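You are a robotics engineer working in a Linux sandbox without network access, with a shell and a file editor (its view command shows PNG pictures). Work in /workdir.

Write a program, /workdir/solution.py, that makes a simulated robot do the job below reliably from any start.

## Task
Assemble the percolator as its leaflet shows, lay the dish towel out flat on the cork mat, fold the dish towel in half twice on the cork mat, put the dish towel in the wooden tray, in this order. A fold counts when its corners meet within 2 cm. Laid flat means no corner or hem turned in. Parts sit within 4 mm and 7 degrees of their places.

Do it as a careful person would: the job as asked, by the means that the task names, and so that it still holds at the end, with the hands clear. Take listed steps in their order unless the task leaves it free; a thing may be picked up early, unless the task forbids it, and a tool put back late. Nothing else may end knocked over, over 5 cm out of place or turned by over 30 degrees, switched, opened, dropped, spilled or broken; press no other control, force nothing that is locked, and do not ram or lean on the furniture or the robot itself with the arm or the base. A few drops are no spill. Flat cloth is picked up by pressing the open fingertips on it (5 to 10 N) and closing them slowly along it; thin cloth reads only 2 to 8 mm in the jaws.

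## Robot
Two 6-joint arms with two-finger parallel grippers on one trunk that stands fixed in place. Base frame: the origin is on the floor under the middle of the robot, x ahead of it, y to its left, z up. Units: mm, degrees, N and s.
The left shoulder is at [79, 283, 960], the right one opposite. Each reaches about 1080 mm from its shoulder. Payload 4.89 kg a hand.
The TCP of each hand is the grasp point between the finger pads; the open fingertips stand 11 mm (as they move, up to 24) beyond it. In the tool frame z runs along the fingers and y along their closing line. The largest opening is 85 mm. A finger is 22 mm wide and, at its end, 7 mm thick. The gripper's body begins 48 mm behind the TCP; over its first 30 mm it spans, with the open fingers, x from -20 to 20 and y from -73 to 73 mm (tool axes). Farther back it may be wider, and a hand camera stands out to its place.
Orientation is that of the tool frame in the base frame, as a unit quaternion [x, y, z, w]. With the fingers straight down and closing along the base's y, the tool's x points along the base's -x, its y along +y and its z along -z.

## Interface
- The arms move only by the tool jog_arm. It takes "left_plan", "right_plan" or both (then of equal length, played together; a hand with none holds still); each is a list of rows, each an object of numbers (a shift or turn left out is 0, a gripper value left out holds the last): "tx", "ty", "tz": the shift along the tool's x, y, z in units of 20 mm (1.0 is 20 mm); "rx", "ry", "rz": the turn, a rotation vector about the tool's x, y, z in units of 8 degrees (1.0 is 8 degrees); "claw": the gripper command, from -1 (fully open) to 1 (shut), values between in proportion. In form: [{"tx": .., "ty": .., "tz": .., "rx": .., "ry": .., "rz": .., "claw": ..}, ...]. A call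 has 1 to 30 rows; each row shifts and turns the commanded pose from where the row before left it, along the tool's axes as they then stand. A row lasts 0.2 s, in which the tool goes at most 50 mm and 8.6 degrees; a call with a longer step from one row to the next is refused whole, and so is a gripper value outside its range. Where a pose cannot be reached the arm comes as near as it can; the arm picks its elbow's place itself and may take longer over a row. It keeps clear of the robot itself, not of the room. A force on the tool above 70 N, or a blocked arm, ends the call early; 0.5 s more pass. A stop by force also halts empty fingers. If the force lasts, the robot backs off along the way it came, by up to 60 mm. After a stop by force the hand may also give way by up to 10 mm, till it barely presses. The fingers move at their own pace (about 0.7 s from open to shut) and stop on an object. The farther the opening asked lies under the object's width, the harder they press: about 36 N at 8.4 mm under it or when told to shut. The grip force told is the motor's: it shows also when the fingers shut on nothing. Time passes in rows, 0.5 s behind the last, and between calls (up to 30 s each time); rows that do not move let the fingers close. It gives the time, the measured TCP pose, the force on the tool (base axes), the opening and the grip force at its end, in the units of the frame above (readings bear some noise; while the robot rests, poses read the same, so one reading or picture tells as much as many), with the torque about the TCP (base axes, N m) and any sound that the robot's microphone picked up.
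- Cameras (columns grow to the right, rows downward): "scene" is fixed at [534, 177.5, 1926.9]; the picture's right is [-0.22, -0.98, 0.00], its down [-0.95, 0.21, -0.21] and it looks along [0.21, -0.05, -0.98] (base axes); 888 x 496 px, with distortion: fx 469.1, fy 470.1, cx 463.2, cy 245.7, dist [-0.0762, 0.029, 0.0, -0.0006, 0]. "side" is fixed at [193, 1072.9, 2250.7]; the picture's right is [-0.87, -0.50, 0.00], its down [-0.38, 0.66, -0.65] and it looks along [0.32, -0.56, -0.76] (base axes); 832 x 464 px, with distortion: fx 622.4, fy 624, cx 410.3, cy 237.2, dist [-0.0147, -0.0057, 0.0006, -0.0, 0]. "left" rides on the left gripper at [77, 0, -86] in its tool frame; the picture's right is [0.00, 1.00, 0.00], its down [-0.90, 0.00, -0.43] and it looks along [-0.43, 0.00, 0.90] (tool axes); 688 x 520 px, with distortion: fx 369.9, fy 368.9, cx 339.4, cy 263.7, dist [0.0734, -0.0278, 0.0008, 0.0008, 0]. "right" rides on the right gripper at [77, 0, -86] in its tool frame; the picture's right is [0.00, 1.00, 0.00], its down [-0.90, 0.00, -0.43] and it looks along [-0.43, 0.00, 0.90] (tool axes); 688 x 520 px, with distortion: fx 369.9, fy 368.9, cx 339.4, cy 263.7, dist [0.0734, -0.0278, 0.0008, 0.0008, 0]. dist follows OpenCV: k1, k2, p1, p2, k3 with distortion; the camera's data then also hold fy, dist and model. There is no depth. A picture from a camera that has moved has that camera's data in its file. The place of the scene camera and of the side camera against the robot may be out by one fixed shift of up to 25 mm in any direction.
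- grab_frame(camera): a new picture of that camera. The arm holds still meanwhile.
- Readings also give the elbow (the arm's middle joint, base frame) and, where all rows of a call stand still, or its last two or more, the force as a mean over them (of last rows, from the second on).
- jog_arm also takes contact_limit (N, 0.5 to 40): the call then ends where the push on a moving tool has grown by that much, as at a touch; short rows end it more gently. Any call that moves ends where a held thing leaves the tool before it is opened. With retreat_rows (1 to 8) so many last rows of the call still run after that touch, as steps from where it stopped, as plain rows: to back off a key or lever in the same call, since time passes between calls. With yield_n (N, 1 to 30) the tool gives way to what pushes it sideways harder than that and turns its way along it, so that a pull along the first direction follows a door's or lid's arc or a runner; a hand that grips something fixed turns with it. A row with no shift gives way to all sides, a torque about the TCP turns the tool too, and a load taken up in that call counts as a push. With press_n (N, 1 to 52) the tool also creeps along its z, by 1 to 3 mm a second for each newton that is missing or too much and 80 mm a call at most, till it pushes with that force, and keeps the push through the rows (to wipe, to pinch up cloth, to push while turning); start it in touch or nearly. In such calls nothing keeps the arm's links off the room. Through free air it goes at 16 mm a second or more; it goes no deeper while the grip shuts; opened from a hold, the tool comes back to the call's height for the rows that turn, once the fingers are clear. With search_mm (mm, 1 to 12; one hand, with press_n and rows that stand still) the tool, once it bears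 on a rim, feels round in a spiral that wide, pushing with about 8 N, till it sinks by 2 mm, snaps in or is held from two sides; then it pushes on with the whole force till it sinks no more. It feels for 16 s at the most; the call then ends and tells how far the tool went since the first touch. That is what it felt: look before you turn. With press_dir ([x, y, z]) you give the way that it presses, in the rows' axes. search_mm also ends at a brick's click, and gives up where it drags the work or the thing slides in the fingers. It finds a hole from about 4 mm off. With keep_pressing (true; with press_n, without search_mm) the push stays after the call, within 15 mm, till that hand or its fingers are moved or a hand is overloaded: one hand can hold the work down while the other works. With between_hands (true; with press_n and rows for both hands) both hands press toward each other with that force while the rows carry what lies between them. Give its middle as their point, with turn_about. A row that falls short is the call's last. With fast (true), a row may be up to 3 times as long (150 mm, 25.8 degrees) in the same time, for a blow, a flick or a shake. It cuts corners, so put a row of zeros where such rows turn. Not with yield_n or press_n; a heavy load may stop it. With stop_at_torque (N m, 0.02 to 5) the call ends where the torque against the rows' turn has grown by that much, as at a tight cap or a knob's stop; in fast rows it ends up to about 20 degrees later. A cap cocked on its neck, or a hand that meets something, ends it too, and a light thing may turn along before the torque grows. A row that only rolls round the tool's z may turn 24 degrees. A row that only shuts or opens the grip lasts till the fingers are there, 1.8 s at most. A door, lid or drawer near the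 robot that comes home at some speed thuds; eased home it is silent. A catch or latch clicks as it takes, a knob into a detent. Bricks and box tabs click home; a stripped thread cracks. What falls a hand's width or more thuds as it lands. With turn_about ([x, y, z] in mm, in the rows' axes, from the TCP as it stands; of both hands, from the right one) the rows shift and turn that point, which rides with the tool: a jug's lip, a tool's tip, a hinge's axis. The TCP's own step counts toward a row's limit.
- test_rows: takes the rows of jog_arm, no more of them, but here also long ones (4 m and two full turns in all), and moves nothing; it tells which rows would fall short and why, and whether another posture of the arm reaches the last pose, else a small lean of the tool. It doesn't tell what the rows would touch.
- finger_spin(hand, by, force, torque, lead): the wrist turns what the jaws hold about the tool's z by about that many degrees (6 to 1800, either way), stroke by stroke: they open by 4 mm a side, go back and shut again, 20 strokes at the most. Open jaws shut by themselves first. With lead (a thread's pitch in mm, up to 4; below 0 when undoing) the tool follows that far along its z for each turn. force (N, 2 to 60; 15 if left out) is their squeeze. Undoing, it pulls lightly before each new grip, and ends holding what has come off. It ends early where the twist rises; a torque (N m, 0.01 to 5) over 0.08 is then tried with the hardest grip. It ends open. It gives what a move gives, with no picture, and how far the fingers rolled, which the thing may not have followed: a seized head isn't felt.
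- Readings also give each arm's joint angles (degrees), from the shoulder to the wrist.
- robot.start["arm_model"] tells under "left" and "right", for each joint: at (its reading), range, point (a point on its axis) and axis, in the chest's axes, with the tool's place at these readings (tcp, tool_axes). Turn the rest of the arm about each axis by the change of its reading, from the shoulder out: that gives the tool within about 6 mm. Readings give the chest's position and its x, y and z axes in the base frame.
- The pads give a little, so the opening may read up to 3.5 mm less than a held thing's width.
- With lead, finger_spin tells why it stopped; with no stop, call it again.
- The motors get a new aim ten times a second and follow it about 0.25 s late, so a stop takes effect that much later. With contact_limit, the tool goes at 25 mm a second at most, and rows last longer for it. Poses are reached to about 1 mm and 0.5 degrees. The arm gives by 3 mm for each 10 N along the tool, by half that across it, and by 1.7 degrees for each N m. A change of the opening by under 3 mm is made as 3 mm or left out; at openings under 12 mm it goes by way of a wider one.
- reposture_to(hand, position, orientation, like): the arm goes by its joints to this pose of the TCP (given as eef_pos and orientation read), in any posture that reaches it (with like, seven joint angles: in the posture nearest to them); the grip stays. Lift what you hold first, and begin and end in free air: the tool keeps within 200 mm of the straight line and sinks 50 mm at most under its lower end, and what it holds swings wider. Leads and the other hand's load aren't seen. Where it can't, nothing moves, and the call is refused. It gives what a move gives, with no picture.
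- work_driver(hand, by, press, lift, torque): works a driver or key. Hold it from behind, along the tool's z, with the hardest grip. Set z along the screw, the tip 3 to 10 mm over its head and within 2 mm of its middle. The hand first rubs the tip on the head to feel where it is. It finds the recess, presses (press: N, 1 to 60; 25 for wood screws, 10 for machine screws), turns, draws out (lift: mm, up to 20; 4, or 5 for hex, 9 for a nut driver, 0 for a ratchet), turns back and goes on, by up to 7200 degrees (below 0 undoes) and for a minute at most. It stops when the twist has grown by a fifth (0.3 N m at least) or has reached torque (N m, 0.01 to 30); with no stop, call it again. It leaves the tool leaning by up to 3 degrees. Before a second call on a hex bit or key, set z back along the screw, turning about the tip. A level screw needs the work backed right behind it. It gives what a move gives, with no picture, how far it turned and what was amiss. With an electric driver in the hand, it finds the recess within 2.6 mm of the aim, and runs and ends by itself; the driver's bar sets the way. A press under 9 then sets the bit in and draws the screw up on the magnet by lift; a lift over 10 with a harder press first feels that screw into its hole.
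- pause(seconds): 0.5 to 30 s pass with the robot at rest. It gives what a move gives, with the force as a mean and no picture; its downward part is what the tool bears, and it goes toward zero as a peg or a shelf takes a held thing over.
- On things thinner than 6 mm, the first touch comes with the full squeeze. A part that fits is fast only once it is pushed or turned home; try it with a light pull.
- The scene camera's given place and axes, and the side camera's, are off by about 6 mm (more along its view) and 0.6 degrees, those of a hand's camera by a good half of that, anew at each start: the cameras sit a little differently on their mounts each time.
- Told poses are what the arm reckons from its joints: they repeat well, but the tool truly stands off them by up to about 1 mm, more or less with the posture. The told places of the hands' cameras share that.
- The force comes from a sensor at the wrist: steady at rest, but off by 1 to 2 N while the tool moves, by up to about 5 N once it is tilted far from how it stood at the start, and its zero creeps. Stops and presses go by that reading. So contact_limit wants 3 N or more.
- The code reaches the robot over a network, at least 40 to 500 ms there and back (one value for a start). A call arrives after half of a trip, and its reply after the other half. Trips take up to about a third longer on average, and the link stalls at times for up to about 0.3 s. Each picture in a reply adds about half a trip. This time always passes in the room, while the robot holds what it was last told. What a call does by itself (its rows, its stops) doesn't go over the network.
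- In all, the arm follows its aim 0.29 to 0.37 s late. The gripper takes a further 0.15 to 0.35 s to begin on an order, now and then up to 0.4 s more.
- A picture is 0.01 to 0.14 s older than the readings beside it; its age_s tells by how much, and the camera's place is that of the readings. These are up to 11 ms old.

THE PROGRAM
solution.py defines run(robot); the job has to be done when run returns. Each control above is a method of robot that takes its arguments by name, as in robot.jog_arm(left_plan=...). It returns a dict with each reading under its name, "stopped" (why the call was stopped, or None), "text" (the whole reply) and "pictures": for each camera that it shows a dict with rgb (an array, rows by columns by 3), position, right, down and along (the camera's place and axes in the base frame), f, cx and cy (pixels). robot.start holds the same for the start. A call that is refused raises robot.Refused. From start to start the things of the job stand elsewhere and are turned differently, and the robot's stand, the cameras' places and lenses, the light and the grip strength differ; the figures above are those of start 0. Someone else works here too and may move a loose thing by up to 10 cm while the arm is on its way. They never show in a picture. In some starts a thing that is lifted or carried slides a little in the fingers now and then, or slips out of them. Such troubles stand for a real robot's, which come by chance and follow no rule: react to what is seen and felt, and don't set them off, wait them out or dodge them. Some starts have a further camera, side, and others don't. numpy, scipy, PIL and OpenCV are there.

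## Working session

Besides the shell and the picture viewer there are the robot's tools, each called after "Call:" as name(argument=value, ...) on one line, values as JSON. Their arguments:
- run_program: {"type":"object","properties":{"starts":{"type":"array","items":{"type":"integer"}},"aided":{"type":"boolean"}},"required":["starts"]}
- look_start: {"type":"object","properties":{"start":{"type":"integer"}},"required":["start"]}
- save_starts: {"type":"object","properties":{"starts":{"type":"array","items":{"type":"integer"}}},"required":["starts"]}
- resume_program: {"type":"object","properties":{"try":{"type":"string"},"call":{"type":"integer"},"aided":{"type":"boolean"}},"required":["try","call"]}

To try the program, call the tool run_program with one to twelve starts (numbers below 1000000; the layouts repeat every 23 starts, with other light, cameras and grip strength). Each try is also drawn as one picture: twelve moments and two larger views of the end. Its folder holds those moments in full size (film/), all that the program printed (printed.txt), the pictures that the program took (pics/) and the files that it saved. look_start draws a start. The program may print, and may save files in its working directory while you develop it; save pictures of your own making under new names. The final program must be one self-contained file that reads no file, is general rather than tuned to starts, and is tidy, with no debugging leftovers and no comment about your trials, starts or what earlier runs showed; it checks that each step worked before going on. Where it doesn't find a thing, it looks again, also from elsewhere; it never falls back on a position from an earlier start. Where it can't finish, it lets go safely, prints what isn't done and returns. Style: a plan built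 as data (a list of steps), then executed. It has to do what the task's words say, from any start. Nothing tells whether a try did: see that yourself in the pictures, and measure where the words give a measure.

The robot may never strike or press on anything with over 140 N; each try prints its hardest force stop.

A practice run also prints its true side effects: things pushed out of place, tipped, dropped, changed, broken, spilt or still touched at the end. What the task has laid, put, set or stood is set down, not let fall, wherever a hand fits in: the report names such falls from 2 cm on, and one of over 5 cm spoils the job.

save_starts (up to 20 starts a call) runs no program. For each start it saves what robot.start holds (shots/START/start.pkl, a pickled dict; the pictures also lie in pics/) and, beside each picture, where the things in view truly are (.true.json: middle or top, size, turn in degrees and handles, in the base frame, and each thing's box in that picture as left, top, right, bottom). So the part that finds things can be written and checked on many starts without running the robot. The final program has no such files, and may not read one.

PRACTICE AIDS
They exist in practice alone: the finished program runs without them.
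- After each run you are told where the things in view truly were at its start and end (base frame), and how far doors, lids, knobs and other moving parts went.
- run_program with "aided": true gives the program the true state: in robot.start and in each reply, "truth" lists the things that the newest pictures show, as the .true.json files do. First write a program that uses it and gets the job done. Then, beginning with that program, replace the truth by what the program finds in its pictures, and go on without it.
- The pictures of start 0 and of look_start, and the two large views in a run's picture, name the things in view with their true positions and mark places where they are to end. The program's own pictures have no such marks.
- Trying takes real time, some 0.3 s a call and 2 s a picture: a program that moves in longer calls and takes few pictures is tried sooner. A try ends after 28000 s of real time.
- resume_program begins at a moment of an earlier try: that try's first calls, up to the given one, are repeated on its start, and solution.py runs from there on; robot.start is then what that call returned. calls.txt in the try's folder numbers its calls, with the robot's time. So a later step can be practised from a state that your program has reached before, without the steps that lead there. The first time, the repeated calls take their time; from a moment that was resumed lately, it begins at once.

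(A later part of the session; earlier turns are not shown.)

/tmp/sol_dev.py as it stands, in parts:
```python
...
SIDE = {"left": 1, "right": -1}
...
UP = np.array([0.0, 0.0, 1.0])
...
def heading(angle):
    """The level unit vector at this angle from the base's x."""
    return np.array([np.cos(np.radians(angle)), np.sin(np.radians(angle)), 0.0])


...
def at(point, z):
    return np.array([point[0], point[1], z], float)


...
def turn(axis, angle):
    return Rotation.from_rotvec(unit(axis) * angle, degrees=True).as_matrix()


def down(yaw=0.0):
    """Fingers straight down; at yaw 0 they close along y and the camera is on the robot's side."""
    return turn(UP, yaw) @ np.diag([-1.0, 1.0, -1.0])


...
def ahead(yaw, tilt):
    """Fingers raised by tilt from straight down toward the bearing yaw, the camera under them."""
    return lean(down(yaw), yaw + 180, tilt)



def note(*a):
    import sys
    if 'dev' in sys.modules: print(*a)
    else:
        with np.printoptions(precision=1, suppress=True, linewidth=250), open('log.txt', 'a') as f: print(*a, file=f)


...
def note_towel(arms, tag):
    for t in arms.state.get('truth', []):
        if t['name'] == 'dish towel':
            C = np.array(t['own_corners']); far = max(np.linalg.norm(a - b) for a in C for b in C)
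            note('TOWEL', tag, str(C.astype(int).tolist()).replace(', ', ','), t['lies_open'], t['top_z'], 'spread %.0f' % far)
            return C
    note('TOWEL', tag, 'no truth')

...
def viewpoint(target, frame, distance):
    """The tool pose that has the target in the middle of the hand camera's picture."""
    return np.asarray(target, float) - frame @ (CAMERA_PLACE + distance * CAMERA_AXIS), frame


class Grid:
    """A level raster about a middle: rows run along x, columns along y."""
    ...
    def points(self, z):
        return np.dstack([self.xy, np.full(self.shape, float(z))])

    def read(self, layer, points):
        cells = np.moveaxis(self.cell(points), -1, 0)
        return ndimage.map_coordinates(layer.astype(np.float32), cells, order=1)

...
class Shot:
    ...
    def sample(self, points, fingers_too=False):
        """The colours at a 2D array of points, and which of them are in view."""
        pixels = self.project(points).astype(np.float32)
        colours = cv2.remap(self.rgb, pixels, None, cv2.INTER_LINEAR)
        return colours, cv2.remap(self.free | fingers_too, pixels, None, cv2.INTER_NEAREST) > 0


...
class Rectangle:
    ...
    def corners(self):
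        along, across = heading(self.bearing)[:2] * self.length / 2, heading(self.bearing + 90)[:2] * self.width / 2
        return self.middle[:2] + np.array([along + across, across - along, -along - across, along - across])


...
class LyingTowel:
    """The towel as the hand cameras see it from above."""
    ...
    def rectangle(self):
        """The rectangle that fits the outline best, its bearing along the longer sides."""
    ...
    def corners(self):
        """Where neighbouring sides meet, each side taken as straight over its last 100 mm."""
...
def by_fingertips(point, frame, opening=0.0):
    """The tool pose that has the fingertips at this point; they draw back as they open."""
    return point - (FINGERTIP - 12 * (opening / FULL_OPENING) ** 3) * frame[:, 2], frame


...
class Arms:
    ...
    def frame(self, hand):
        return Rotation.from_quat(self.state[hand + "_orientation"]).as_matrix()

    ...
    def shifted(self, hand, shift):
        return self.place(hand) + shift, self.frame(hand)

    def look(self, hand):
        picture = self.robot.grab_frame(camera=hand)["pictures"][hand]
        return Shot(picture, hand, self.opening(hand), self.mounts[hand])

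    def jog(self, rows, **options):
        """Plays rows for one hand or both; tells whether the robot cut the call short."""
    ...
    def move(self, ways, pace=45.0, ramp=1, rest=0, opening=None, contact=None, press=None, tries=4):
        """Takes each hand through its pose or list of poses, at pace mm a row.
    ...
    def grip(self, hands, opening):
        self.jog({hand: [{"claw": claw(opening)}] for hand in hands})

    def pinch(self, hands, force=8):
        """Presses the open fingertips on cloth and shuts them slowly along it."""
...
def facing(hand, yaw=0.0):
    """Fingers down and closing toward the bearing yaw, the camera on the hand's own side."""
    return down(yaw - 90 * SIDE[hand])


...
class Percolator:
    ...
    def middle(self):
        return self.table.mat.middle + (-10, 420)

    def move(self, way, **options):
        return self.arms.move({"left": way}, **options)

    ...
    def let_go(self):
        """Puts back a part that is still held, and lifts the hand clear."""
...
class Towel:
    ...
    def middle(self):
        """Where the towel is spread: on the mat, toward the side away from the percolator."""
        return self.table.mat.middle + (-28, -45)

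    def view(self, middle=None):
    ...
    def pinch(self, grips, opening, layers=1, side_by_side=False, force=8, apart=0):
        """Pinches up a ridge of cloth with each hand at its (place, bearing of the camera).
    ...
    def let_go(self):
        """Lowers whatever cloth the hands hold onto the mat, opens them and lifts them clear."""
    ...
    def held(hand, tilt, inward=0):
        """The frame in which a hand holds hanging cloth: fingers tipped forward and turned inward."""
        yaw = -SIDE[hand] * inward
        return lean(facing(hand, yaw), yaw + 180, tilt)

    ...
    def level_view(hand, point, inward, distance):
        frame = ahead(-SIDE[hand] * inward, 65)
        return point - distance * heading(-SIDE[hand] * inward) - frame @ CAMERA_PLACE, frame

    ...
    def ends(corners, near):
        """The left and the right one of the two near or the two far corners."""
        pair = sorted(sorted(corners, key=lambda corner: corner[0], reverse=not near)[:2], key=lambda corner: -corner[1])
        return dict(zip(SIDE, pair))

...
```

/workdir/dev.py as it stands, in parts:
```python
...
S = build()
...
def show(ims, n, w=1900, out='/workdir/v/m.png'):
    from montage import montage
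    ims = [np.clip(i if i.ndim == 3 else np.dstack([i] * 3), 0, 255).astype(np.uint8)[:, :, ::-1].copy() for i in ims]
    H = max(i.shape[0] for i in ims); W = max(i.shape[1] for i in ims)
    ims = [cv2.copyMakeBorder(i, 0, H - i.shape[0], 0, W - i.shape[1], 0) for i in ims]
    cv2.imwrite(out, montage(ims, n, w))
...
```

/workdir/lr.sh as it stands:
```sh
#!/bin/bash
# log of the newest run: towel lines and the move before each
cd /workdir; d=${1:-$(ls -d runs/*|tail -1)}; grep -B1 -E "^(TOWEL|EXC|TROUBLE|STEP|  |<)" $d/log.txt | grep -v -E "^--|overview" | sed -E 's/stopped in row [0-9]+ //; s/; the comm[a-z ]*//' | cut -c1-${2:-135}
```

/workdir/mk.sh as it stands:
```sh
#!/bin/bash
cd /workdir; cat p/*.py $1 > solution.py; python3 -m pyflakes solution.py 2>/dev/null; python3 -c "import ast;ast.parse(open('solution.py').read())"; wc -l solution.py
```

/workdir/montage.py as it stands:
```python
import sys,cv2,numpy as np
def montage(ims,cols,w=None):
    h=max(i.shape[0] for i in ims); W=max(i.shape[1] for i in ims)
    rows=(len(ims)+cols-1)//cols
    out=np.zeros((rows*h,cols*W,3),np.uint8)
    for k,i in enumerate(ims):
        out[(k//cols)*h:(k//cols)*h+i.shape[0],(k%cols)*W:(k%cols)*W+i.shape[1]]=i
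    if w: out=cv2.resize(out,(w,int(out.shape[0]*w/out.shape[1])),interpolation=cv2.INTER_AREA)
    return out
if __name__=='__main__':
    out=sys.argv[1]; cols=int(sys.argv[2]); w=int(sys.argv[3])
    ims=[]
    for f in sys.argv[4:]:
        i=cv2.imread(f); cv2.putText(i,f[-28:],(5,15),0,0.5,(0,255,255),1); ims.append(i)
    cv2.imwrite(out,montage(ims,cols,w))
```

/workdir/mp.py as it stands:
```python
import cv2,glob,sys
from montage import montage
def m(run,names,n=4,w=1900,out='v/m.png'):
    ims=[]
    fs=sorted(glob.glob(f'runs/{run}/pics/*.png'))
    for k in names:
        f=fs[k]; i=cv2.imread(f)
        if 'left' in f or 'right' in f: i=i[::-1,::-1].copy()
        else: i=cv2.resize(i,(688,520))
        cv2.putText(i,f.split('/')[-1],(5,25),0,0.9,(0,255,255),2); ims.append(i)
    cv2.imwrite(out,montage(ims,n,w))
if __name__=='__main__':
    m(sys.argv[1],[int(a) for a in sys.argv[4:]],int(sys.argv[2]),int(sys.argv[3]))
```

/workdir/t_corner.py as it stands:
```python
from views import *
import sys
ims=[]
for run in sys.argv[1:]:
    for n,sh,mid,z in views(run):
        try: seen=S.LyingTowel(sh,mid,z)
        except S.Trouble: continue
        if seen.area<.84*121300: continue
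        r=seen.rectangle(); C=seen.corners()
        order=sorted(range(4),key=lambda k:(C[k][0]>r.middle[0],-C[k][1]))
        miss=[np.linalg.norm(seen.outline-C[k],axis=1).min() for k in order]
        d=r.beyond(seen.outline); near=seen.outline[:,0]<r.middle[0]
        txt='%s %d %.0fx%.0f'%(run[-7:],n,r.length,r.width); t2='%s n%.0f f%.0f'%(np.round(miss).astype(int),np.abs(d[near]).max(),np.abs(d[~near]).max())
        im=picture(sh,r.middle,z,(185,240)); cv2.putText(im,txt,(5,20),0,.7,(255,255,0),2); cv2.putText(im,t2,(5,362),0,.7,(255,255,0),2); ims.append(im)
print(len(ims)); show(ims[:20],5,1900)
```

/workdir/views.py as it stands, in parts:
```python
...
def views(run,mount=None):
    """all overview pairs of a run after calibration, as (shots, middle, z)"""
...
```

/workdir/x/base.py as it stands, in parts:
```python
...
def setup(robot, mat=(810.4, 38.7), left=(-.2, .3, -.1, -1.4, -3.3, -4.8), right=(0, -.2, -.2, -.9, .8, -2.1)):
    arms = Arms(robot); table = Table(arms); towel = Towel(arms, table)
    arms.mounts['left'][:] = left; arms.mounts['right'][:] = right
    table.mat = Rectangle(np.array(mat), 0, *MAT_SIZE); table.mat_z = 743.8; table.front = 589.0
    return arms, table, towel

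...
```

View /workdir/v/m.png

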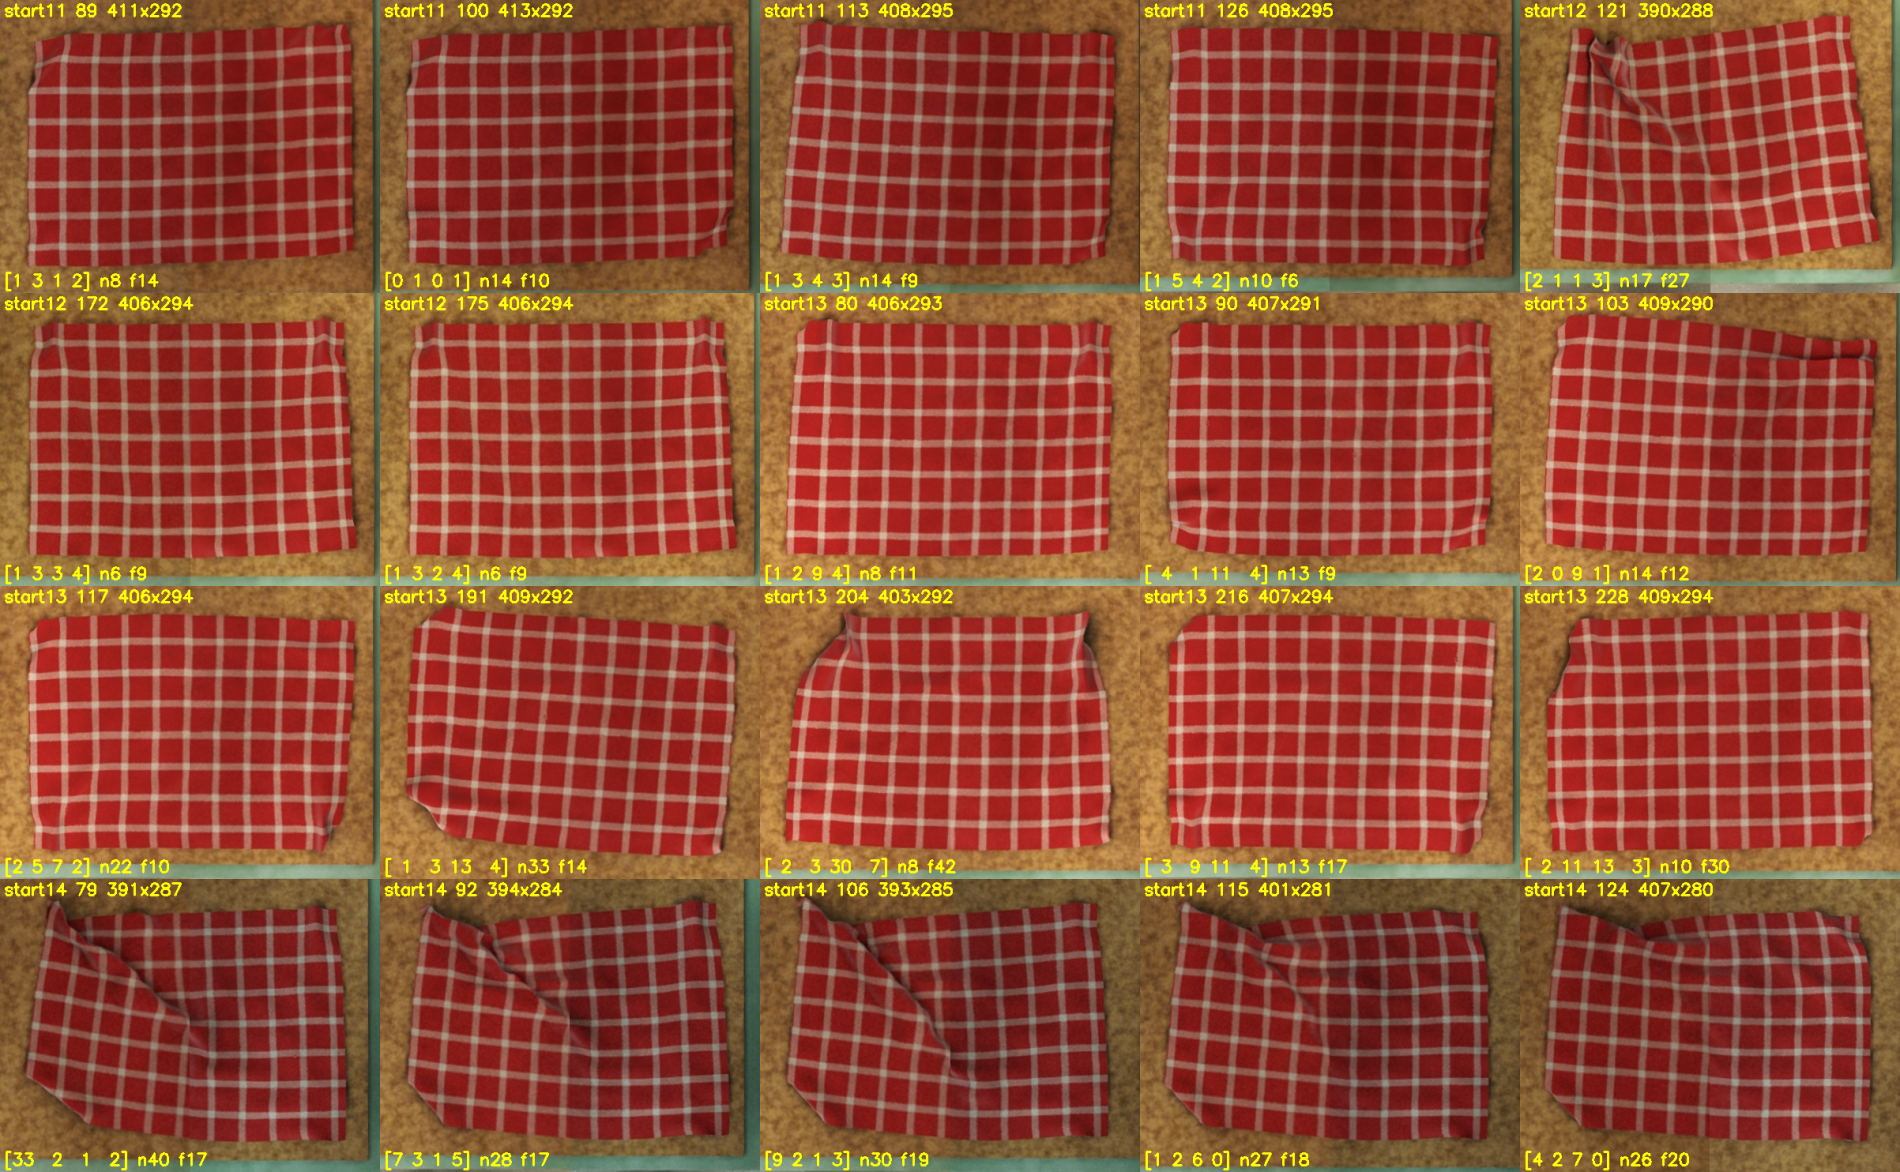

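```bash
cd /workdir && grep -E "^TOWEL|  hem " runs/017_start13/log.txt | cut -c1-150 | sed -n '6,60p' | grep -v hanging; cat > t_zoom.py <<'E'
from views import *
import sys
ims=[]
for n,sh,mid,z in views('017_start13'):
    if n not in (80,90,117,191,216,228): continue
    seen=S.LyingTowel(sh,mid,z); C=seen.corners(); r=seen.rectangle()
    for c in sorted(C,key=lambda c:(c[0]>r.middle[0],-c[1]))[1:3]:
        g=S.Grid(c,45,45,.3); s=sh[0] if c[1]>r.middle[1] else sh[1]
        ims.append(s.sample(g.points(z))[0][::-1,::-1])
show(ims,6,1800)
E
python3 t_zoom.py
```

```text
  hem [(array([907.4,  41.5]), 127), (array([ 671.4, -282.5]), 91)] merit 0.88 0 air
TOWEL pinched [[687,-271,745],[846,-119,746],[684,221,745],[889,32,745]] 0.6 762.0 spread 492
TOWEL hung [[610,-223,1047],[579,-242,827],[561,156,812],[603,89,1042]] 0.19 1072.0 spread 449
TOWEL laid [[933,-224,745],[647,-242,745],[643,168,747],[919,120,745]] 0.93 769.0 spread 488
TOWEL view [[931,-247,745],[647,-242,745],[642,166,747],[922,138,745]] 0.96 757.0 spread 504
  hem [(array([641.4, 165.5]), 90), (array([ 646.4, -238.5]), 102)] merit 0.99 45 press
TOWEL pinched [[926,-247,745],[659,-230,745],[660,151,745],[912,145,745]] 0.95 758.0 spread 479
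TOWEL view [[925,-247,745],[647,-240,745],[650,161,746],[912,145,745]] 0.96 760.0 spread 492
  hem [(array([910.4, 157.5]), 120), (array([ 922.4, -245.5]), 96)] merit 0.92 45 press
TOWEL pinched [[911,-236,745],[649,-238,745],[645,162,747],[902,134,745]] 0.95 758.0 spread 479
TOWEL hung [[604,-244,1031],[590,-242,796],[580,162,812],[599,106,1021]] 0.22 1052.0 spread 462
TOWEL laid [[917,-241,745],[647,-251,745],[657,156,747],[914,110,745]] 0.93 761.0 spread 475
TOWEL view [[916,-264,745],[649,-251,745],[659,155,747],[932,126,745]] 0.95 762.0 spread 492
  hem [(array([659.4, 154.5]), 102), (array([ 648.4, -248.5]), 102)] merit 0.99 0 press
TOWEL pinched [[916,-264,745],[650,-233,745],[659,137,744],[932,126,745]] 0.92 761.0 spread 476
TOWEL hung [[1050,-262,834],[985,-210,1043],[988,95,1043],[997,123,840]] 0.16 1079.0 spread 418
TOWEL laid [[919,-266,747],[644,-203,745],[633,115,745],[905,133,745]] 0.93 761.0 spread 476
TOWEL view [[919,-266,746],[650,-220,745],[631,140,745],[905,133,745]] 0.97 759.0 spread 498
  hem [(array([902.4, 145.5]), 121), (array([ 915.4, -265.5]), 96)] merit 0.90 0 air
TOWEL pinched [[916,-247,745],[652,-222,745],[640,153,746],[905,122,745]] 0.93 759.0 spread 486
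TOWEL hung [[604,-230,1040],[579,-230,835],[555,153,832],[594,119,1038]] 0.16 1073.0 spread 439
TOWEL laid [[918,-205,745],[664,-222,745],[673,164,746],[905,122,754]] 0.79 777.0 spread 443
TOWEL view [[920,-203,745],[665,-222,745],[672,163,745],[910,133,756]] 0.81 779.0 spread 442
  hem [(array([672.4, 162.5]), 96), (array([ 642.4, -221.5]), 128)] merit 0.83 45 press
TOWEL pinched [[917,-207,745],[672,-218,745],[688,149,745],[909,136,755]] 0.81 779.0 spread 426
TOWEL hung [[999,-272,807],[1007,-220,1023],[989,133,1011],[969,121,813]] 0.18 1051.0 spread 454
TOWEL view [[926,-255,746],[789,-130,758],[736,63,745],[945,123,745]] 0.55 794.0 spread 378
TOWEL diagonal [[665,208,752],[799,80,753],[656,-270,765],[839,-155,757]] 0.54 794.0 spread 478
TOWEL view [[674,219,746],[799,80,753],[661,-274,745],[839,-154,757]] 0.56 767.0 spread 493
  hem [(array([821.4,  99.5]), 117), (array([ 659.4, -271.5]), 94)] merit 0.33 0 press
TOWEL pinched [[680,219,746],[806,75,754],[669,-257,745],[833,-159,757]] 0.54 762.0 spread 476
TOWEL hung [[560,161,848],[591,105,1070],[601,-213,1045],[574,-231,833]] 0.24 1077.0 spread 425
TOWEL laid [[727,116,745],[921,105,756],[932,-228,745],[649,-235,745]] 0.89 771.0 spread 436
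TOWEL view [[727,117,749],[930,127,749],[930,-253,745],[651,-233,745]] 0.95 769.0 spread 455
  hem [(array([959.4, 118.5]), 131), (array([ 928.4, -250.5]), 102)] merit 0.76 0 air
TOWEL pinched [[725,117,748],[929,107,744],[933,-233,745],[655,-230,745]] 0.92 768.0 spread 434
TOWEL hung [[546,118,813],[573,80,1036],[608,-191,1046],[603,-226,830]] 0.19 1074.0 spread 392
TOWEL laid [[649,174,752],[894,91,758],[931,-188,745],[649,-237,745]] 0.9 770.0 spread 459
TOWEL view [[649,174,752],[895,95,763],[929,-195,745],[649,-237,745]] 0.92 772.0 spread 463
  hem [(array([648.4, 173.5]), 94), (array([ 648.4, -236.5]), 100)] merit 0.97 0 air
TOWEL pinched [[648,153,744],[896,103,763],[925,-198,745],[646,-218,745]] 0.89 772.0 spread 447
TOWEL hung [[978,113,1043],[996,93,852],[1015,-252,838],[973,-218,1041]] 0.18 1076.0 spread 420
TOWEL laid [[633,118,748],[893,115,748],[915,-269,745],[643,-214,745]] 0.93 769.0 spread 479
TOWEL view [[634,144,748],[894,115,749],[915,-269,745],[641,-235,745]] 0.96 758.0 spread 500
  hem [(array([922.4, 113.5]), 135), (array([ 913.4, -267.5]), 100)] merit 0.79 0 press
TOWEL pinched [[638,146,747],[896,91,745],[916,-246,745],[643,-240,745]] 0.93 760.0 spread 481
TOWEL hung [[574,151,817],[576,86,1051],[599,-204,1046],[588,-219,827]] 0.18 1073.0 spread 423
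TOWEL laid [[643,164,749],[891,76,745],[931,-216,745],[657,-231,745]] 0.9 765.0 spread 477
TOWEL view [[635,164,749],[893,116,749],[937,-238,745],[660,-229,745]] 0.96 765.0 spread 503
TOWEL diagonal [[643,217,786],[844,71,745],[657,-274,765],[833,-129,756]] 0.56 786.0 spread 492
TOWEL view [[638,220,763],[844,70,745],[658,-278,745],[833,-129,756]] 0.57 764.0 spread 499
```

View /workdir/v/m.png

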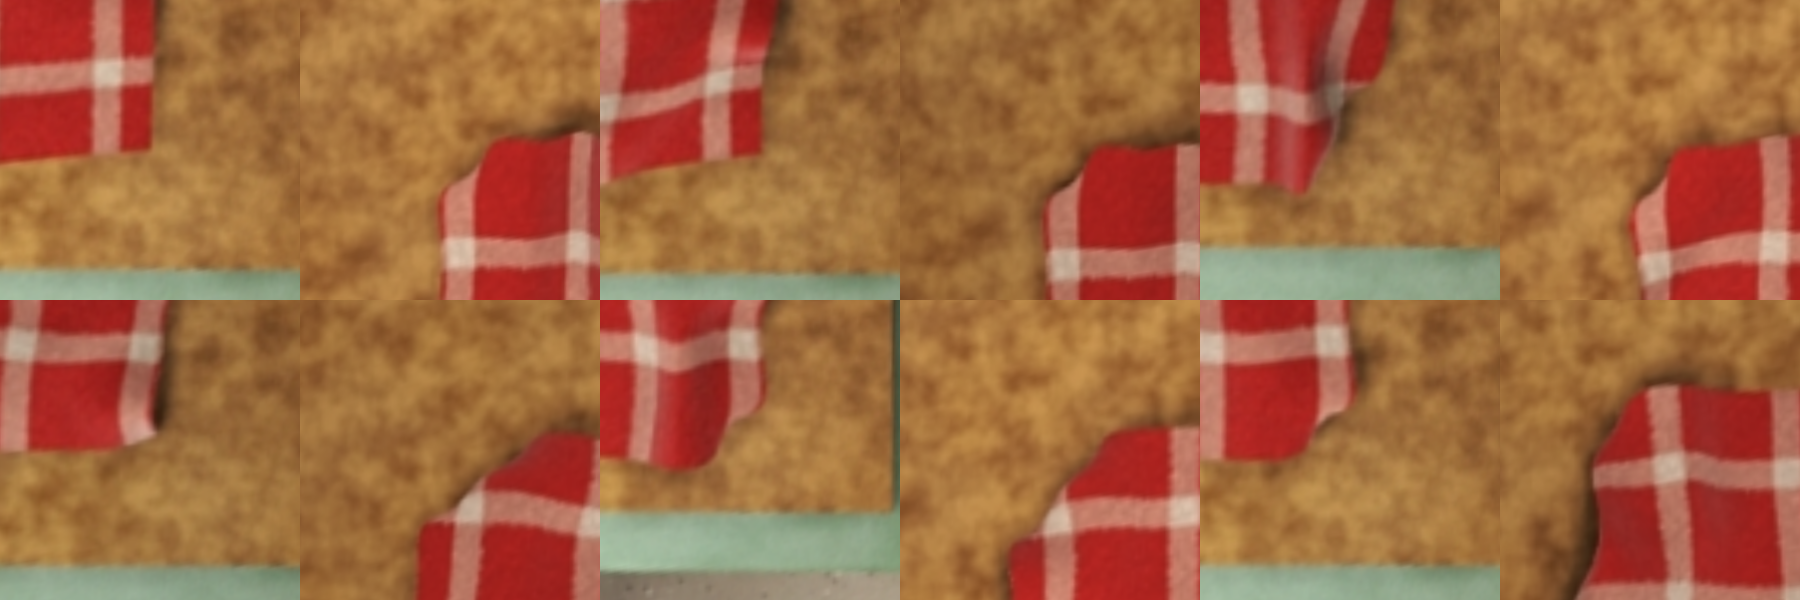

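```bash
cd /workdir && sed -i 's/print(len(ims)); show(ims\[:20\],5,1900)/print(len(ims)); show(ims[:28],7,2000)/' t_corner.py && python3 t_corner.py 017_start2 017_start4 017_start5 017_start7 017_start9 017_start10 024_start2; for d in runs/016* runs/015*; do echo $d $(grep "TOWEL view" $d/log.txt | awk '{printf "%s ",$(NF-3)}'); done
```

```text
21
runs/016_start0 0.2 0.56 0.98 0.98 0.24
runs/016_start1 0.22 0.62 0.91 0.99 0.99 0.25
runs/016_start19 0.24 0.24 0.57
runs/016_start20 0.21 0.6 0.61
runs/016_start22 0.21 0.41 0.51 0.51
runs/016_start3 0.15 0.61 0.89 0.93 0.94 0.92 0.59 0.75 0.83 0.92 0.89 0.4
runs/016_start6 0.19 0.15 0.73 0.89 0.91 0.92 0.98 0.98 0.51 0.28
runs/016_start8 0.2 0.47 0.91 0.98 0.98 0.98 0.52 0.3
runs/015_start0 0.2 0.14
runs/015_start1
runs/015_start19 0.24 0.24
runs/015_start20
runs/015_start22
runs/015_start3 0.15 0.17
runs/015_start6 0.19 0.14
runs/015_start8 0.2 0.13
```

View /workdir/v/m.png

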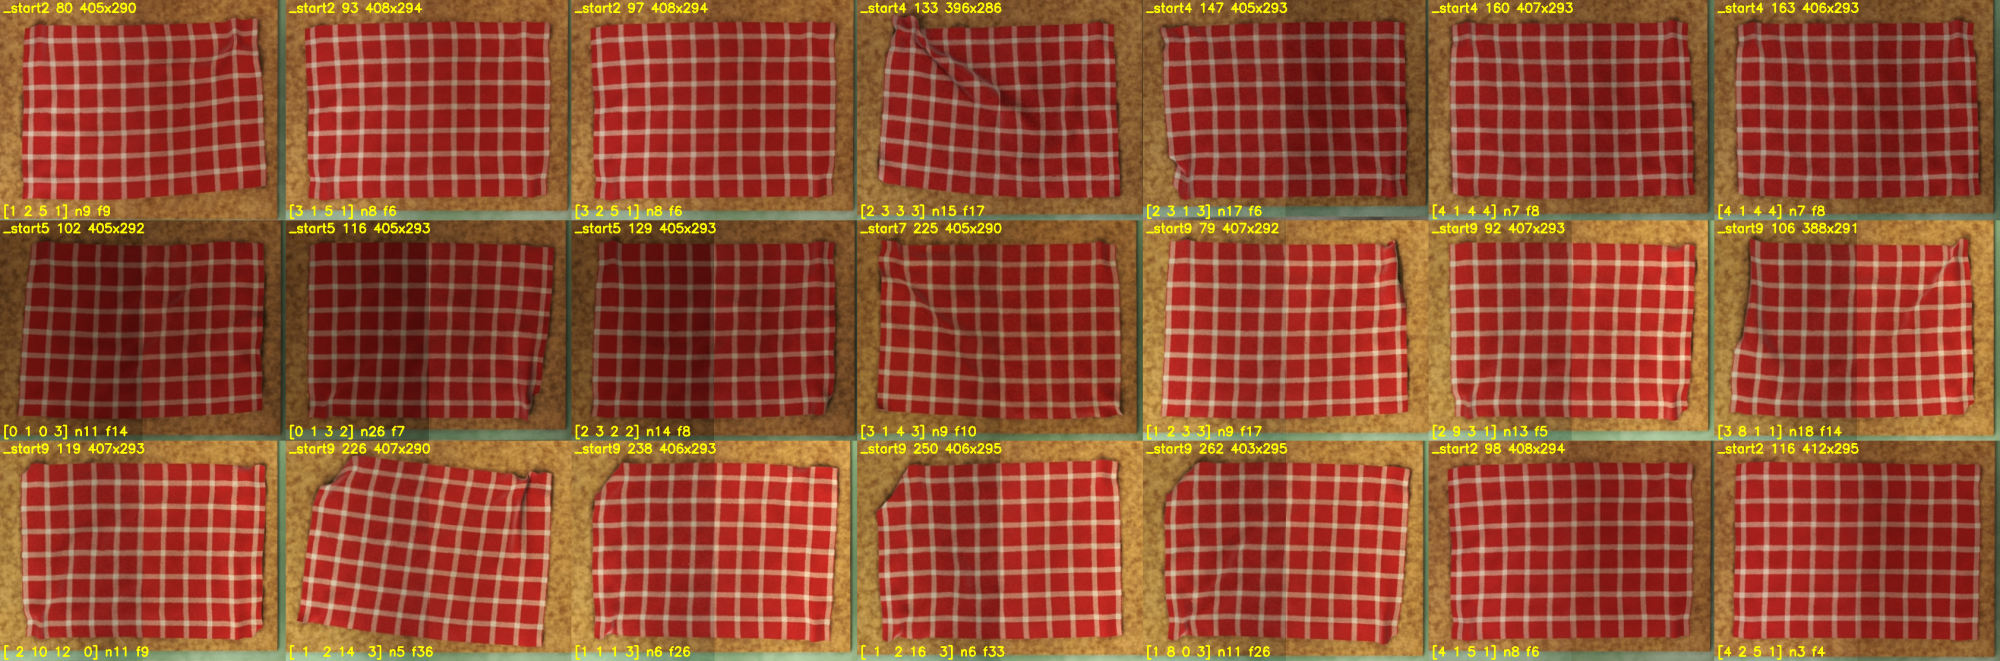

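```bash
cd /workdir && grep -E "^calibrate|^mat|^front" runs/017_start13/log.txt | tail -3; sed -n 78,84p runs/017_start13/calls.txt; cat > x/e6.py <<'E'

def experiment(robot):
    arms, table, towel = setup(robot, mat=(810.4, -10), left=MOUNT[:6], right=MOUNT[6:12])
    seen = towel.view()
    c = towel.ends(seen.corners(), near=False)['left']
    arms.move({'left': viewpoint(at(c, 746), ahead(-60, 30), 150), 'right': (np.array([700., -250, 1000]), facing('right'))}, rest=2); arms.look('left')
    arms.move({'left': (at(c, 900), facing('left'))})
    towel.pinch({'left': (c + (-60, -60), 135)}, 40)
    top = np.array([800., 40, 1150])
    arms.move({'left': [arms.shifted('left', 100 * UP), (top, towel.held('left', 50, 30))], 'right': [arms.shifted('right', 0), towel.level_view('right', top - 70 * UP, 35, 220)]}, rest=3)
    def looks(tag):
        note_towel(arms, tag)
        for a, roll in ((35, 0), (75, -60)):
            arms.move({'right': towel.level_view('right', top - 70 * UP, a, 220), 'left': (top, turn(UP, roll) @ towel.held('left', 50, 30))}, rest=2); arms.look('right')
    looks('hung')
    arms.move({'right': towel.level_view('right', top - 70 * UP, 35, 400), 'left': (top, towel.held('left', 50, 30))}, rest=2)
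    def row(v): return dict(zip(('tx', 'ty', 'tz'), (np.asarray(v, float) @ arms.frame('left') / 20).tolist()))
    arms.jog({'left': [row(140 * UP), row(-140 * UP)] * 4 + [row((0, 0, 0))] * 3}, fast=True)
    looks('shaken')
    towel.let_go()
E
python3 - <<'E'
import re
log=open('/workdir/runs/017_start13/log.txt').read()
m=[float(x) for x in re.findall(r'calibrate \[(.*?)\]',log)[-1].split()]
open('/workdir/x/e6.py','a').write(f'\nMOUNT = {m}\n')
E
cat x/base.py x/e6.py > /tmp/x.py; ./mk.sh /tmp/x.py
```

```text
calibrate [ -0.2  -0.2  -0.2  -0.5   0.8  -7.9   0.3  -0.1   0.2   1.6   4.8   0.6 743.6] 1412 [0.2 0.4]
calibrate [ -0.2  -0.2  -0.2  -0.5   0.8  -7.9   0.3  -0.1   0.2   1.7   4.8   0.6 743.6] 1378 [0.2 0.4]
mat 1.0 [809.4  -9.5] 0.0 743.6059946224451
78 179.8 s jog_arm
79 181.2 s jog_arm
80 183.8 s jog_arm
81 184.0 s grab_frame
82 184.3 s grab_frame
83 188.3 s jog_arm
84 189.6 s jog_arm
1551 solution.py
```

Call:
resume_program(try="017_start13", call=81, aided=true)

```text
start 13: the program ran to its end; ended at 228 s after 23 calls; force stops 0; side effects: none; picture: runs/033_start13/film.png
truly, at the start (base frame, mm): coffee pot middle [922.0, 369.0, 797.0], turned -37.0 degrees; pump stem middle [682.0, 469.0, 804.0], turned -139.0 degrees; coffee basket middle [657.0, 360.0, 758.0], turned -56.0 degrees; spreader plate middle [783.0, 362.0, 746.0], turned -99.0 degrees; coffee pot lid middle [814.0, 513.0, 759.0], turned 93.0 degrees; dish towel middle [805.0, 20.0, 765.0], its own corners [[667.0, 53.0, 749.0], [764.0, 37.0, 745.0], [933.0, 13.0, 747.0], [764.0, 4.0, 804.0]], 21% lying open; cork mat top [810.0, -10.0, 744.0], turned -90.0 degrees; wooden tray top [790.0, -433.0, 746.0], turned -90.0 degrees
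truly, at the end (base frame, mm): coffee pot middle [922.0, 369.0, 797.0], turned -37.0 degrees; pump stem middle [682.0, 469.0, 804.0], turned -139.0 degrees; coffee basket middle [657.0, 360.0, 758.0], turned -56.0 degrees; spreader plate middle [783.0, 362.0, 746.0], turned -99.0 degrees; coffee pot lid middle [814.0, 513.0, 759.0], turned 93.0 degrees; dish towel middle [839.0, 33.0, 763.0], its own corners [[905.0, -41.0, 749.0], [853.0, 41.0, 745.0], [784.0, 99.0, 746.0], [845.0, 49.0, 781.0]], 17% lying open; cork mat top [810.0, -10.0, 744.0], turned -90.0 degrees; wooden tray top [790.0, -433.0, 746.0], turned -90.0 degrees; wooden tray middle [790.0, -433.0, 757.0], turned -90.0 degrees; percolator leaflet middle [1132.0, 83.0, 873.0], turned -87.0 degrees
```

```bash
cd /workdir; ./lr.sh; d=$(ls runs | tail -1); ls runs/$d/pics/*.png | wc -l; python3 mp.py $d 4 1900 -7 -6 -5 -4 -3 -2 -1
```

```text
TOWEL view [[916,-264,745],[649,-251,745],[659,155,747],[932,126,745]] 0.95 762.0 spread 492
  seen [789.  -53.3] b87 409x290 flaw 16 area 0.93 True
 . pinch r652 t200  l[886,76,769] w1.9 r[699,-250,1000] w85.2
TOWEL pinched [[925,-259,745],[653,-236,745],[672,167,747],[924,120,745]] 0.92 768.0 spread 495
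 . experiment r672 t204  l[800,41,1145] w1.9 r[711,-23,1114] w85.2
TOWEL hung [[844,5,812],[835,44,745],[795,92,914],[839,28,1076]] 0.12 1137.0 spread 331
 . experiment r723 t214  l[799,41,1150] w1.9 r[562,-125,1114] w85.2
TOWEL shaken [[834,-9,814],[814,34,745],[807,96,917],[837,30,1082]] 0.13 1142.0 spread 338
8
```

View /workdir/v/m.png

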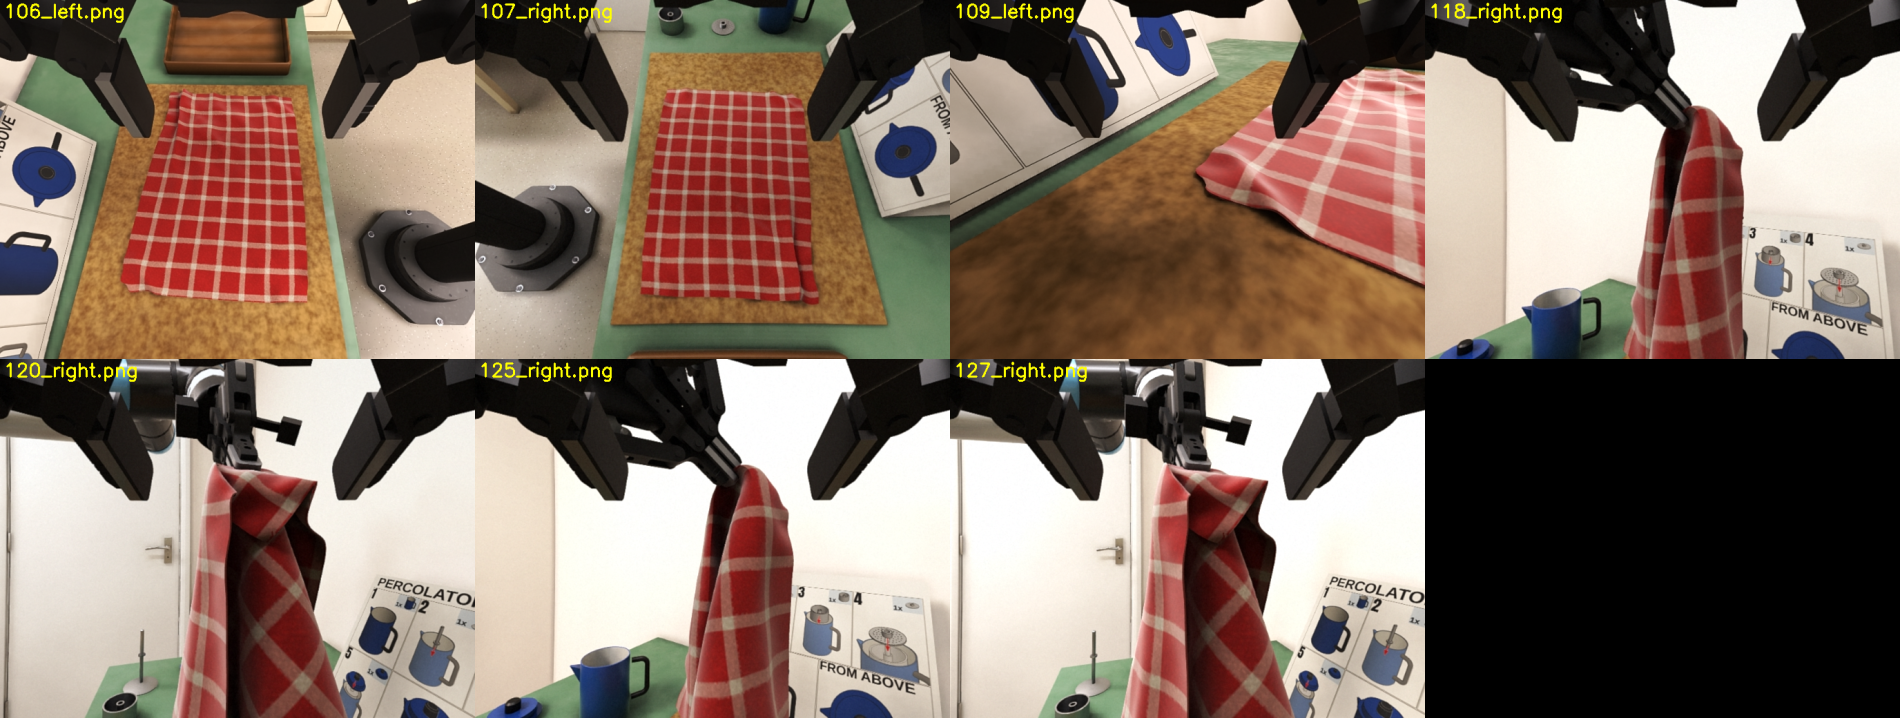

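```bash
cd /workdir && python3 - <<'E'
import cv2,numpy as np
a=cv2.imread('runs/033_start13/pics/120_right.png')[::-1,::-1][130:330,270:500]
b=cv2.imread('runs/033_start13/pics/109_left.png')[::-1,::-1][170:370,320:550]
o=np.hstack([cv2.resize(x,None,fx=3.5,fy=3.5,interpolation=cv2.INTER_CUBIC) for x in (a,b)])
cv2.imwrite('v/m.png',(255*(o/255.)**.7).astype(np.uint8))
E
```

```text
(no output)
```

View /workdir/v/m.png

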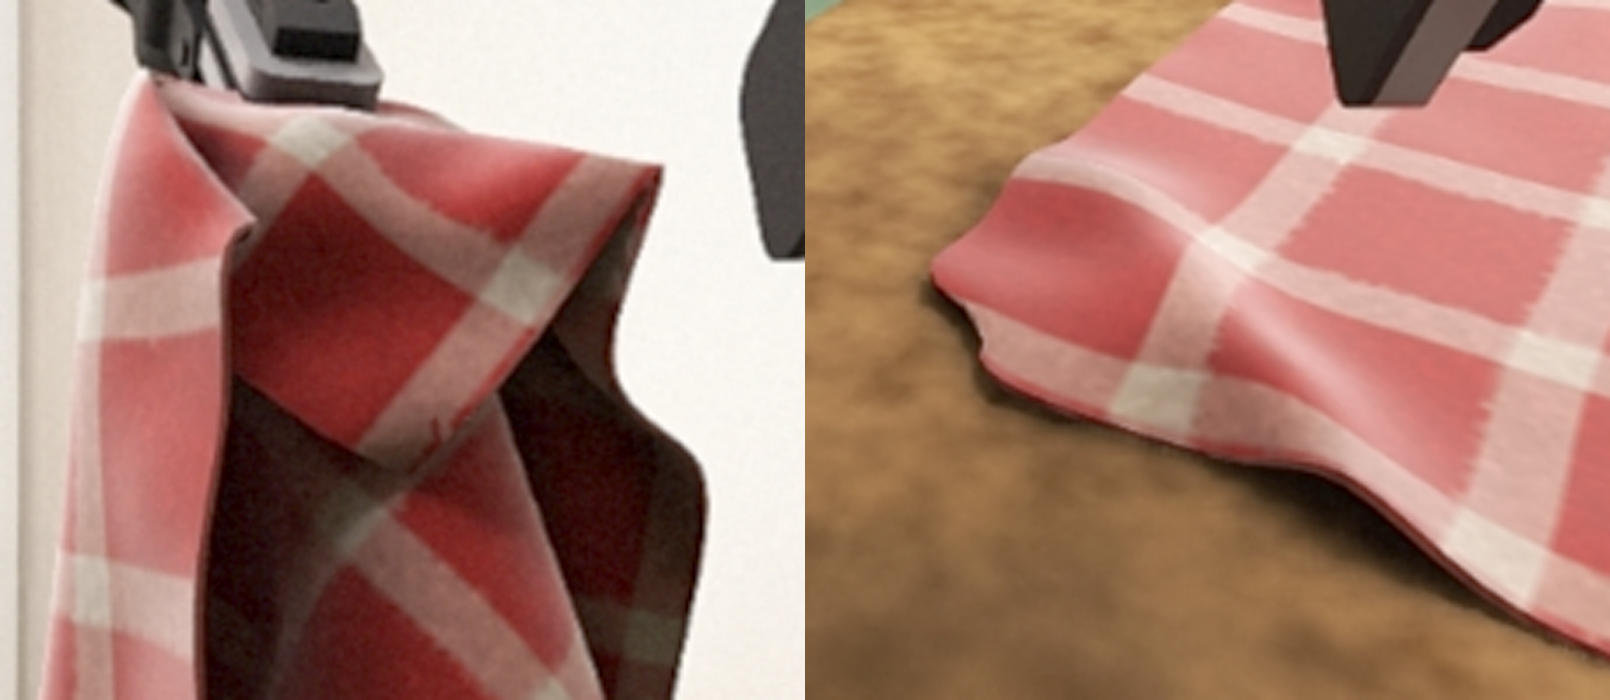

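```bash
cd /workdir && for r in 017_start13 017_start14 016_start3; do echo $r; grep -E "^TOWEL|  hem |  tip|  span| grip | pinch " runs/$r/log.txt | sed -E 's/stopped in.*comm[a-z ]*//' | cut -c1-130 | head -22; done
```

```text
017_start13
TOWEL view [[667,53,749],[764,37,745],[933,13,747],[764,4,804]] 0.21 814.0 spread 269
 . pinch r128 t51  l[631,325,1044] w65.1 r[699,39,768] w3.1
  tip [ 760.8   92.6 1090. ] miss 1.0 3
TOWEL hanging [[798,-31,1486],[796,64,1332],[760,93,1090],[811,-62,1230]] 0.1 1507.0 spread 417
 . grip r223 t69  l[756,95,1107] w1.2 r[782,-6,1497] w3.1
  span 404
 . grip r256 t75  l[782,11,1190] w1.2 r[782,-214,964] w85.2
  tip [ 777.7 -104.  1025.5] miss 0.8 3
TOWEL hanging [[781,-104,1026],[826,-42,1124],[826,-14,1497],[804,27,1214]] 0.09 1497.0 spread 482
 . grip r316 t92  l[782,-11,1500] w1.2 r[773,-108,1043] w1.9
  span 467
TOWEL diagonal [[671,-283,745],[850,-116,746],[676,224,745],[899,49,745]] 0.62 771.0 spread 507
 . grip r358 t102  l[648,205,776] w35.3 r[651,-263,774] w35.3
TOWEL view [[675,-284,749],[850,-116,746],[677,224,745],[899,49,745]] 0.63 759.0 spread 508
  hem [(array([907.4,  41.5]), 127), (array([ 671.4, -282.5]), 91)] merit 0.88 0 air
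 . pinch r375 t111  l[881,28,795] w36.0 r[676,-254,796] w36.3
 . pinch r377 t113  l[880,28,770] w36.0 r[676,-252,770] w36.3
 . pinch r418 t121  l[877,22,770] w6.5 r[680,-247,770] w2.5
TOWEL pinched [[687,-271,745],[846,-119,746],[684,221,745],[889,32,745]] 0.6 762.0 spread 492
TOWEL hung [[610,-223,1047],[579,-242,827],[561,156,812],[603,89,1042]] 0.19 1072.0 spread 449
TOWEL laid [[933,-224,745],[647,-242,745],[643,168,747],[919,120,745]] 0.93 769.0 spread 488
TOWEL view [[931,-247,745],[647,-242,745],[642,166,747],[922,138,745]] 0.96 757.0 spread 504
017_start14
TOWEL view [[733,-100,759],[814,-141,745],[985,-183,745],[802,-185,797]] 0.17 821.0 spread 266
 . pinch r131 t52  l[632,274,1046] w65.2 r[770,-112,768] w6.5
  tip [ 822.3  -48.2 1111.4] miss 0.5 3
TOWEL hanging [[782,-87,1497],[767,-42,1355],[821,-48,1111],[731,36,1181]] 0.09 1507.0 spread 390
 . grip r226 t70  l[817,-44,1128] w2.0 r[780,-51,1496] w4.5
  span 370
 . grip r261 t76  l[782,-31,1191] w2.0 r[783,-239,984] w85.2
  tip [ 807.  -124.9 1023.6] miss 1.0 3
TOWEL hanging [[809,-123,1024],[702,-38,1123],[798,-38,1495],[811,-51,1276]] 0.08 1501.0 spread 479
 . grip r321 t93  l[783,-49,1500] w2.0 r[802,-128,1041] w2.0
  span 466
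TOWEL diagonal [[656,-330,767],[884,-157,746],[656,168,767],[830,9,745]] 0.56 782.0 spread 498
 . grip r365 t103  l[651,152,776] w34.5 r[651,-313,774] w34.8
TOWEL view [[652,-332,745],[884,-157,746],[668,171,748],[830,9,745]] 0.59 773.0 spread 503
  hem [(array([665.4, 174.3]), 32), (array([ 883.4, -156.7]), 99)] merit 0.64 0 press
 . pinch r383 t113  l[671,132,795] w36.0 r[855,-140,796] w36.0
 . pinch r387 t114  l[670,132,770] w36.0 r[857,-142,770] w36.0
 . pinch r422 t123  l[670,132,770] w4.5 r[857,-142,769] w2.5
TOWEL pinched [[655,-334,745],[877,-145,745],[683,154,745],[831,8,745]] 0.58 774.0 spread 489
TOWEL hung [[588,-304,822],[598,-261,1050],[601,49,1045],[554,93,841]] 0.2 1082.0 spread 418
TOWEL laid [[643,-310,745],[930,-270,745],[940,56,745],[733,52,745]] 0.83 774.0 spread 471
TOWEL view [[636,-311,745],[929,-300,745],[941,66,745],[733,52,745]] 0.88 772.0 spread 485
016_start3
TOWEL view [[665,28,749],[755,-4,745],[913,19,745],[748,23,808]] 0.15 820.0 spread 248
 . pinch r164 t49  l[633,374,1045] w65.1 r[697,8,768] w4.3
  tip [ 752.    77.2 1061.8] miss 0.9 3
TOWEL hanging [[819,11,1499],[857,90,1346],[752,77,1061],[870,56,1168]] 0.09 1502.0 spread 448
 . grip r272 t68  l[747,81,1078] w1.6 r[786,38,1495] w2.7
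  span 421
 . grip r320 t75  l[783,60,1190] w1.6 r[785,-174,959] w85.0
  tip [ 754.7   -7.1 1028.7] miss 1.0 3
TOWEL hanging [[756,-6,1029],[754,-39,1128],[795,52,1496],[817,-4,1273]] 0.09 1514.0 spread 472
 . grip r414 t92  l[783,39,1500] w1.6 r[750,-10,1045] w1.6
  span 458
TOWEL diagonal [[654,-225,772],[890,-67,745],[654,265,770],[830,110,745]] 0.59 795.0 spread 490
 . grip r469 t102  l[650,249,776] w35.5 r[651,-210,776] w34.3
TOWEL view [[656,-231,751],[891,-66,745],[654,274,745],[830,110,745]] 0.61 762.0 spread 505
  hem [(array([653.9, 270.1]), 94), (array([889.9, -64.9]), 97)] merit 0.92
 . pinch r499 t114  l[644,244,796] w35.9 r[861,-66,796] w35.9
 . pinch r504 t115  l[644,243,770] w35.9 r[861,-66,770] w35.9
 . pinch r583 t129  l[644,243,770] w2.3 r[861,-66,769] w4.3
TOWEL pinched [[670,-234,749],[881,-72,745],[644,267,745],[830,109,745]] 0.59 760.0 spread 502
TOWEL hung [[572,-219,795],[598,-213,1035],[596,201,1034],[591,189,797]] 0.11 1061.0 spread 484
TOWEL laid [[645,-220,750],[905,-214,749],[901,202,746],[646,190,745]] 0.87 775.0 spread 494
TOWEL view [[646,-220,750],[927,-205,745],[906,201,745],[648,190,745]] 0.89 774.0 spread 495
```

```bash
cd /workdir && python3 - <<'E'
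s=open('x/e6.py').read(); M=s[s.index('MOUNT = '):]
open('x/e7.py','w').write('''
def experiment(robot):
    arms, table, towel = setup(robot, mat=(809.4, -9.5), left=MOUNT[:6], right=MOUNT[6:12])
    def state(tag):
        seen = towel.view(); c = towel.ends(seen.corners(), near=False)['left']
        note('  MISS', tag, np.linalg.norm(seen.outline - c, axis=1).min().round(1), corners(arms)[3][:2] - c)
        return c
    out = heading(45)[:2]
    def stroke(c, force):
        hold = c - 200 * out; z = table.mat_z
        P = lambda p, h, f: by_fingertips(at(p, z + h), f)
        fl, fr = down(-45), down(60)
        arms.move({'left': [P(c - 45 * out, 120, fl), P(c - 45 * out, 30, fl)], 'right': [P(hold, 120, fr), P(hold, 30, fr)]}, opening=0)
        arms.move({'left': P(c - 45 * out, 10, fl), 'right': P(hold, 4, fr)}, pace=15)
        arms.jog({'right': [{'tx': 0.0}] * 6}, press_n=15, keep_pressing=True)
        arms.move({'left': P(c + 15 * out, 4, fl)}, pace=6, press=force)
        arms.move({h: arms.shifted(h, 100 * UP) for h in SIDE})
    def nip(c, deep, opening):
        towel.pinch({'left': (c - deep * out, 135)}, opening)
        arms.move({'left': arms.shifted('left', 15 * UP + at(15 * out, 0))})
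        arms.move({'left': arms.shifted('left', -12 * UP + at(8 * out, 0))})
        arms.grip(['left'], 40)
        arms.move({'left': arms.shifted('left', 100 * UP)})
    c = state('start')
    for name, op in (('stroke4', lambda c: stroke(c, 4)), ('nip', lambda c: nip(c, 32, 30)), ('stroke8', lambda c: stroke(c, 8))):
        try: op(c)
        except Trouble as e: note('TROUBLE', e); towel.let_go()
        c = state(name)
'''+M)
E
cat x/base.py x/e7.py > /tmp/x.py; ./mk.sh /tmp/x.py
```

```text
1558 solution.py
```

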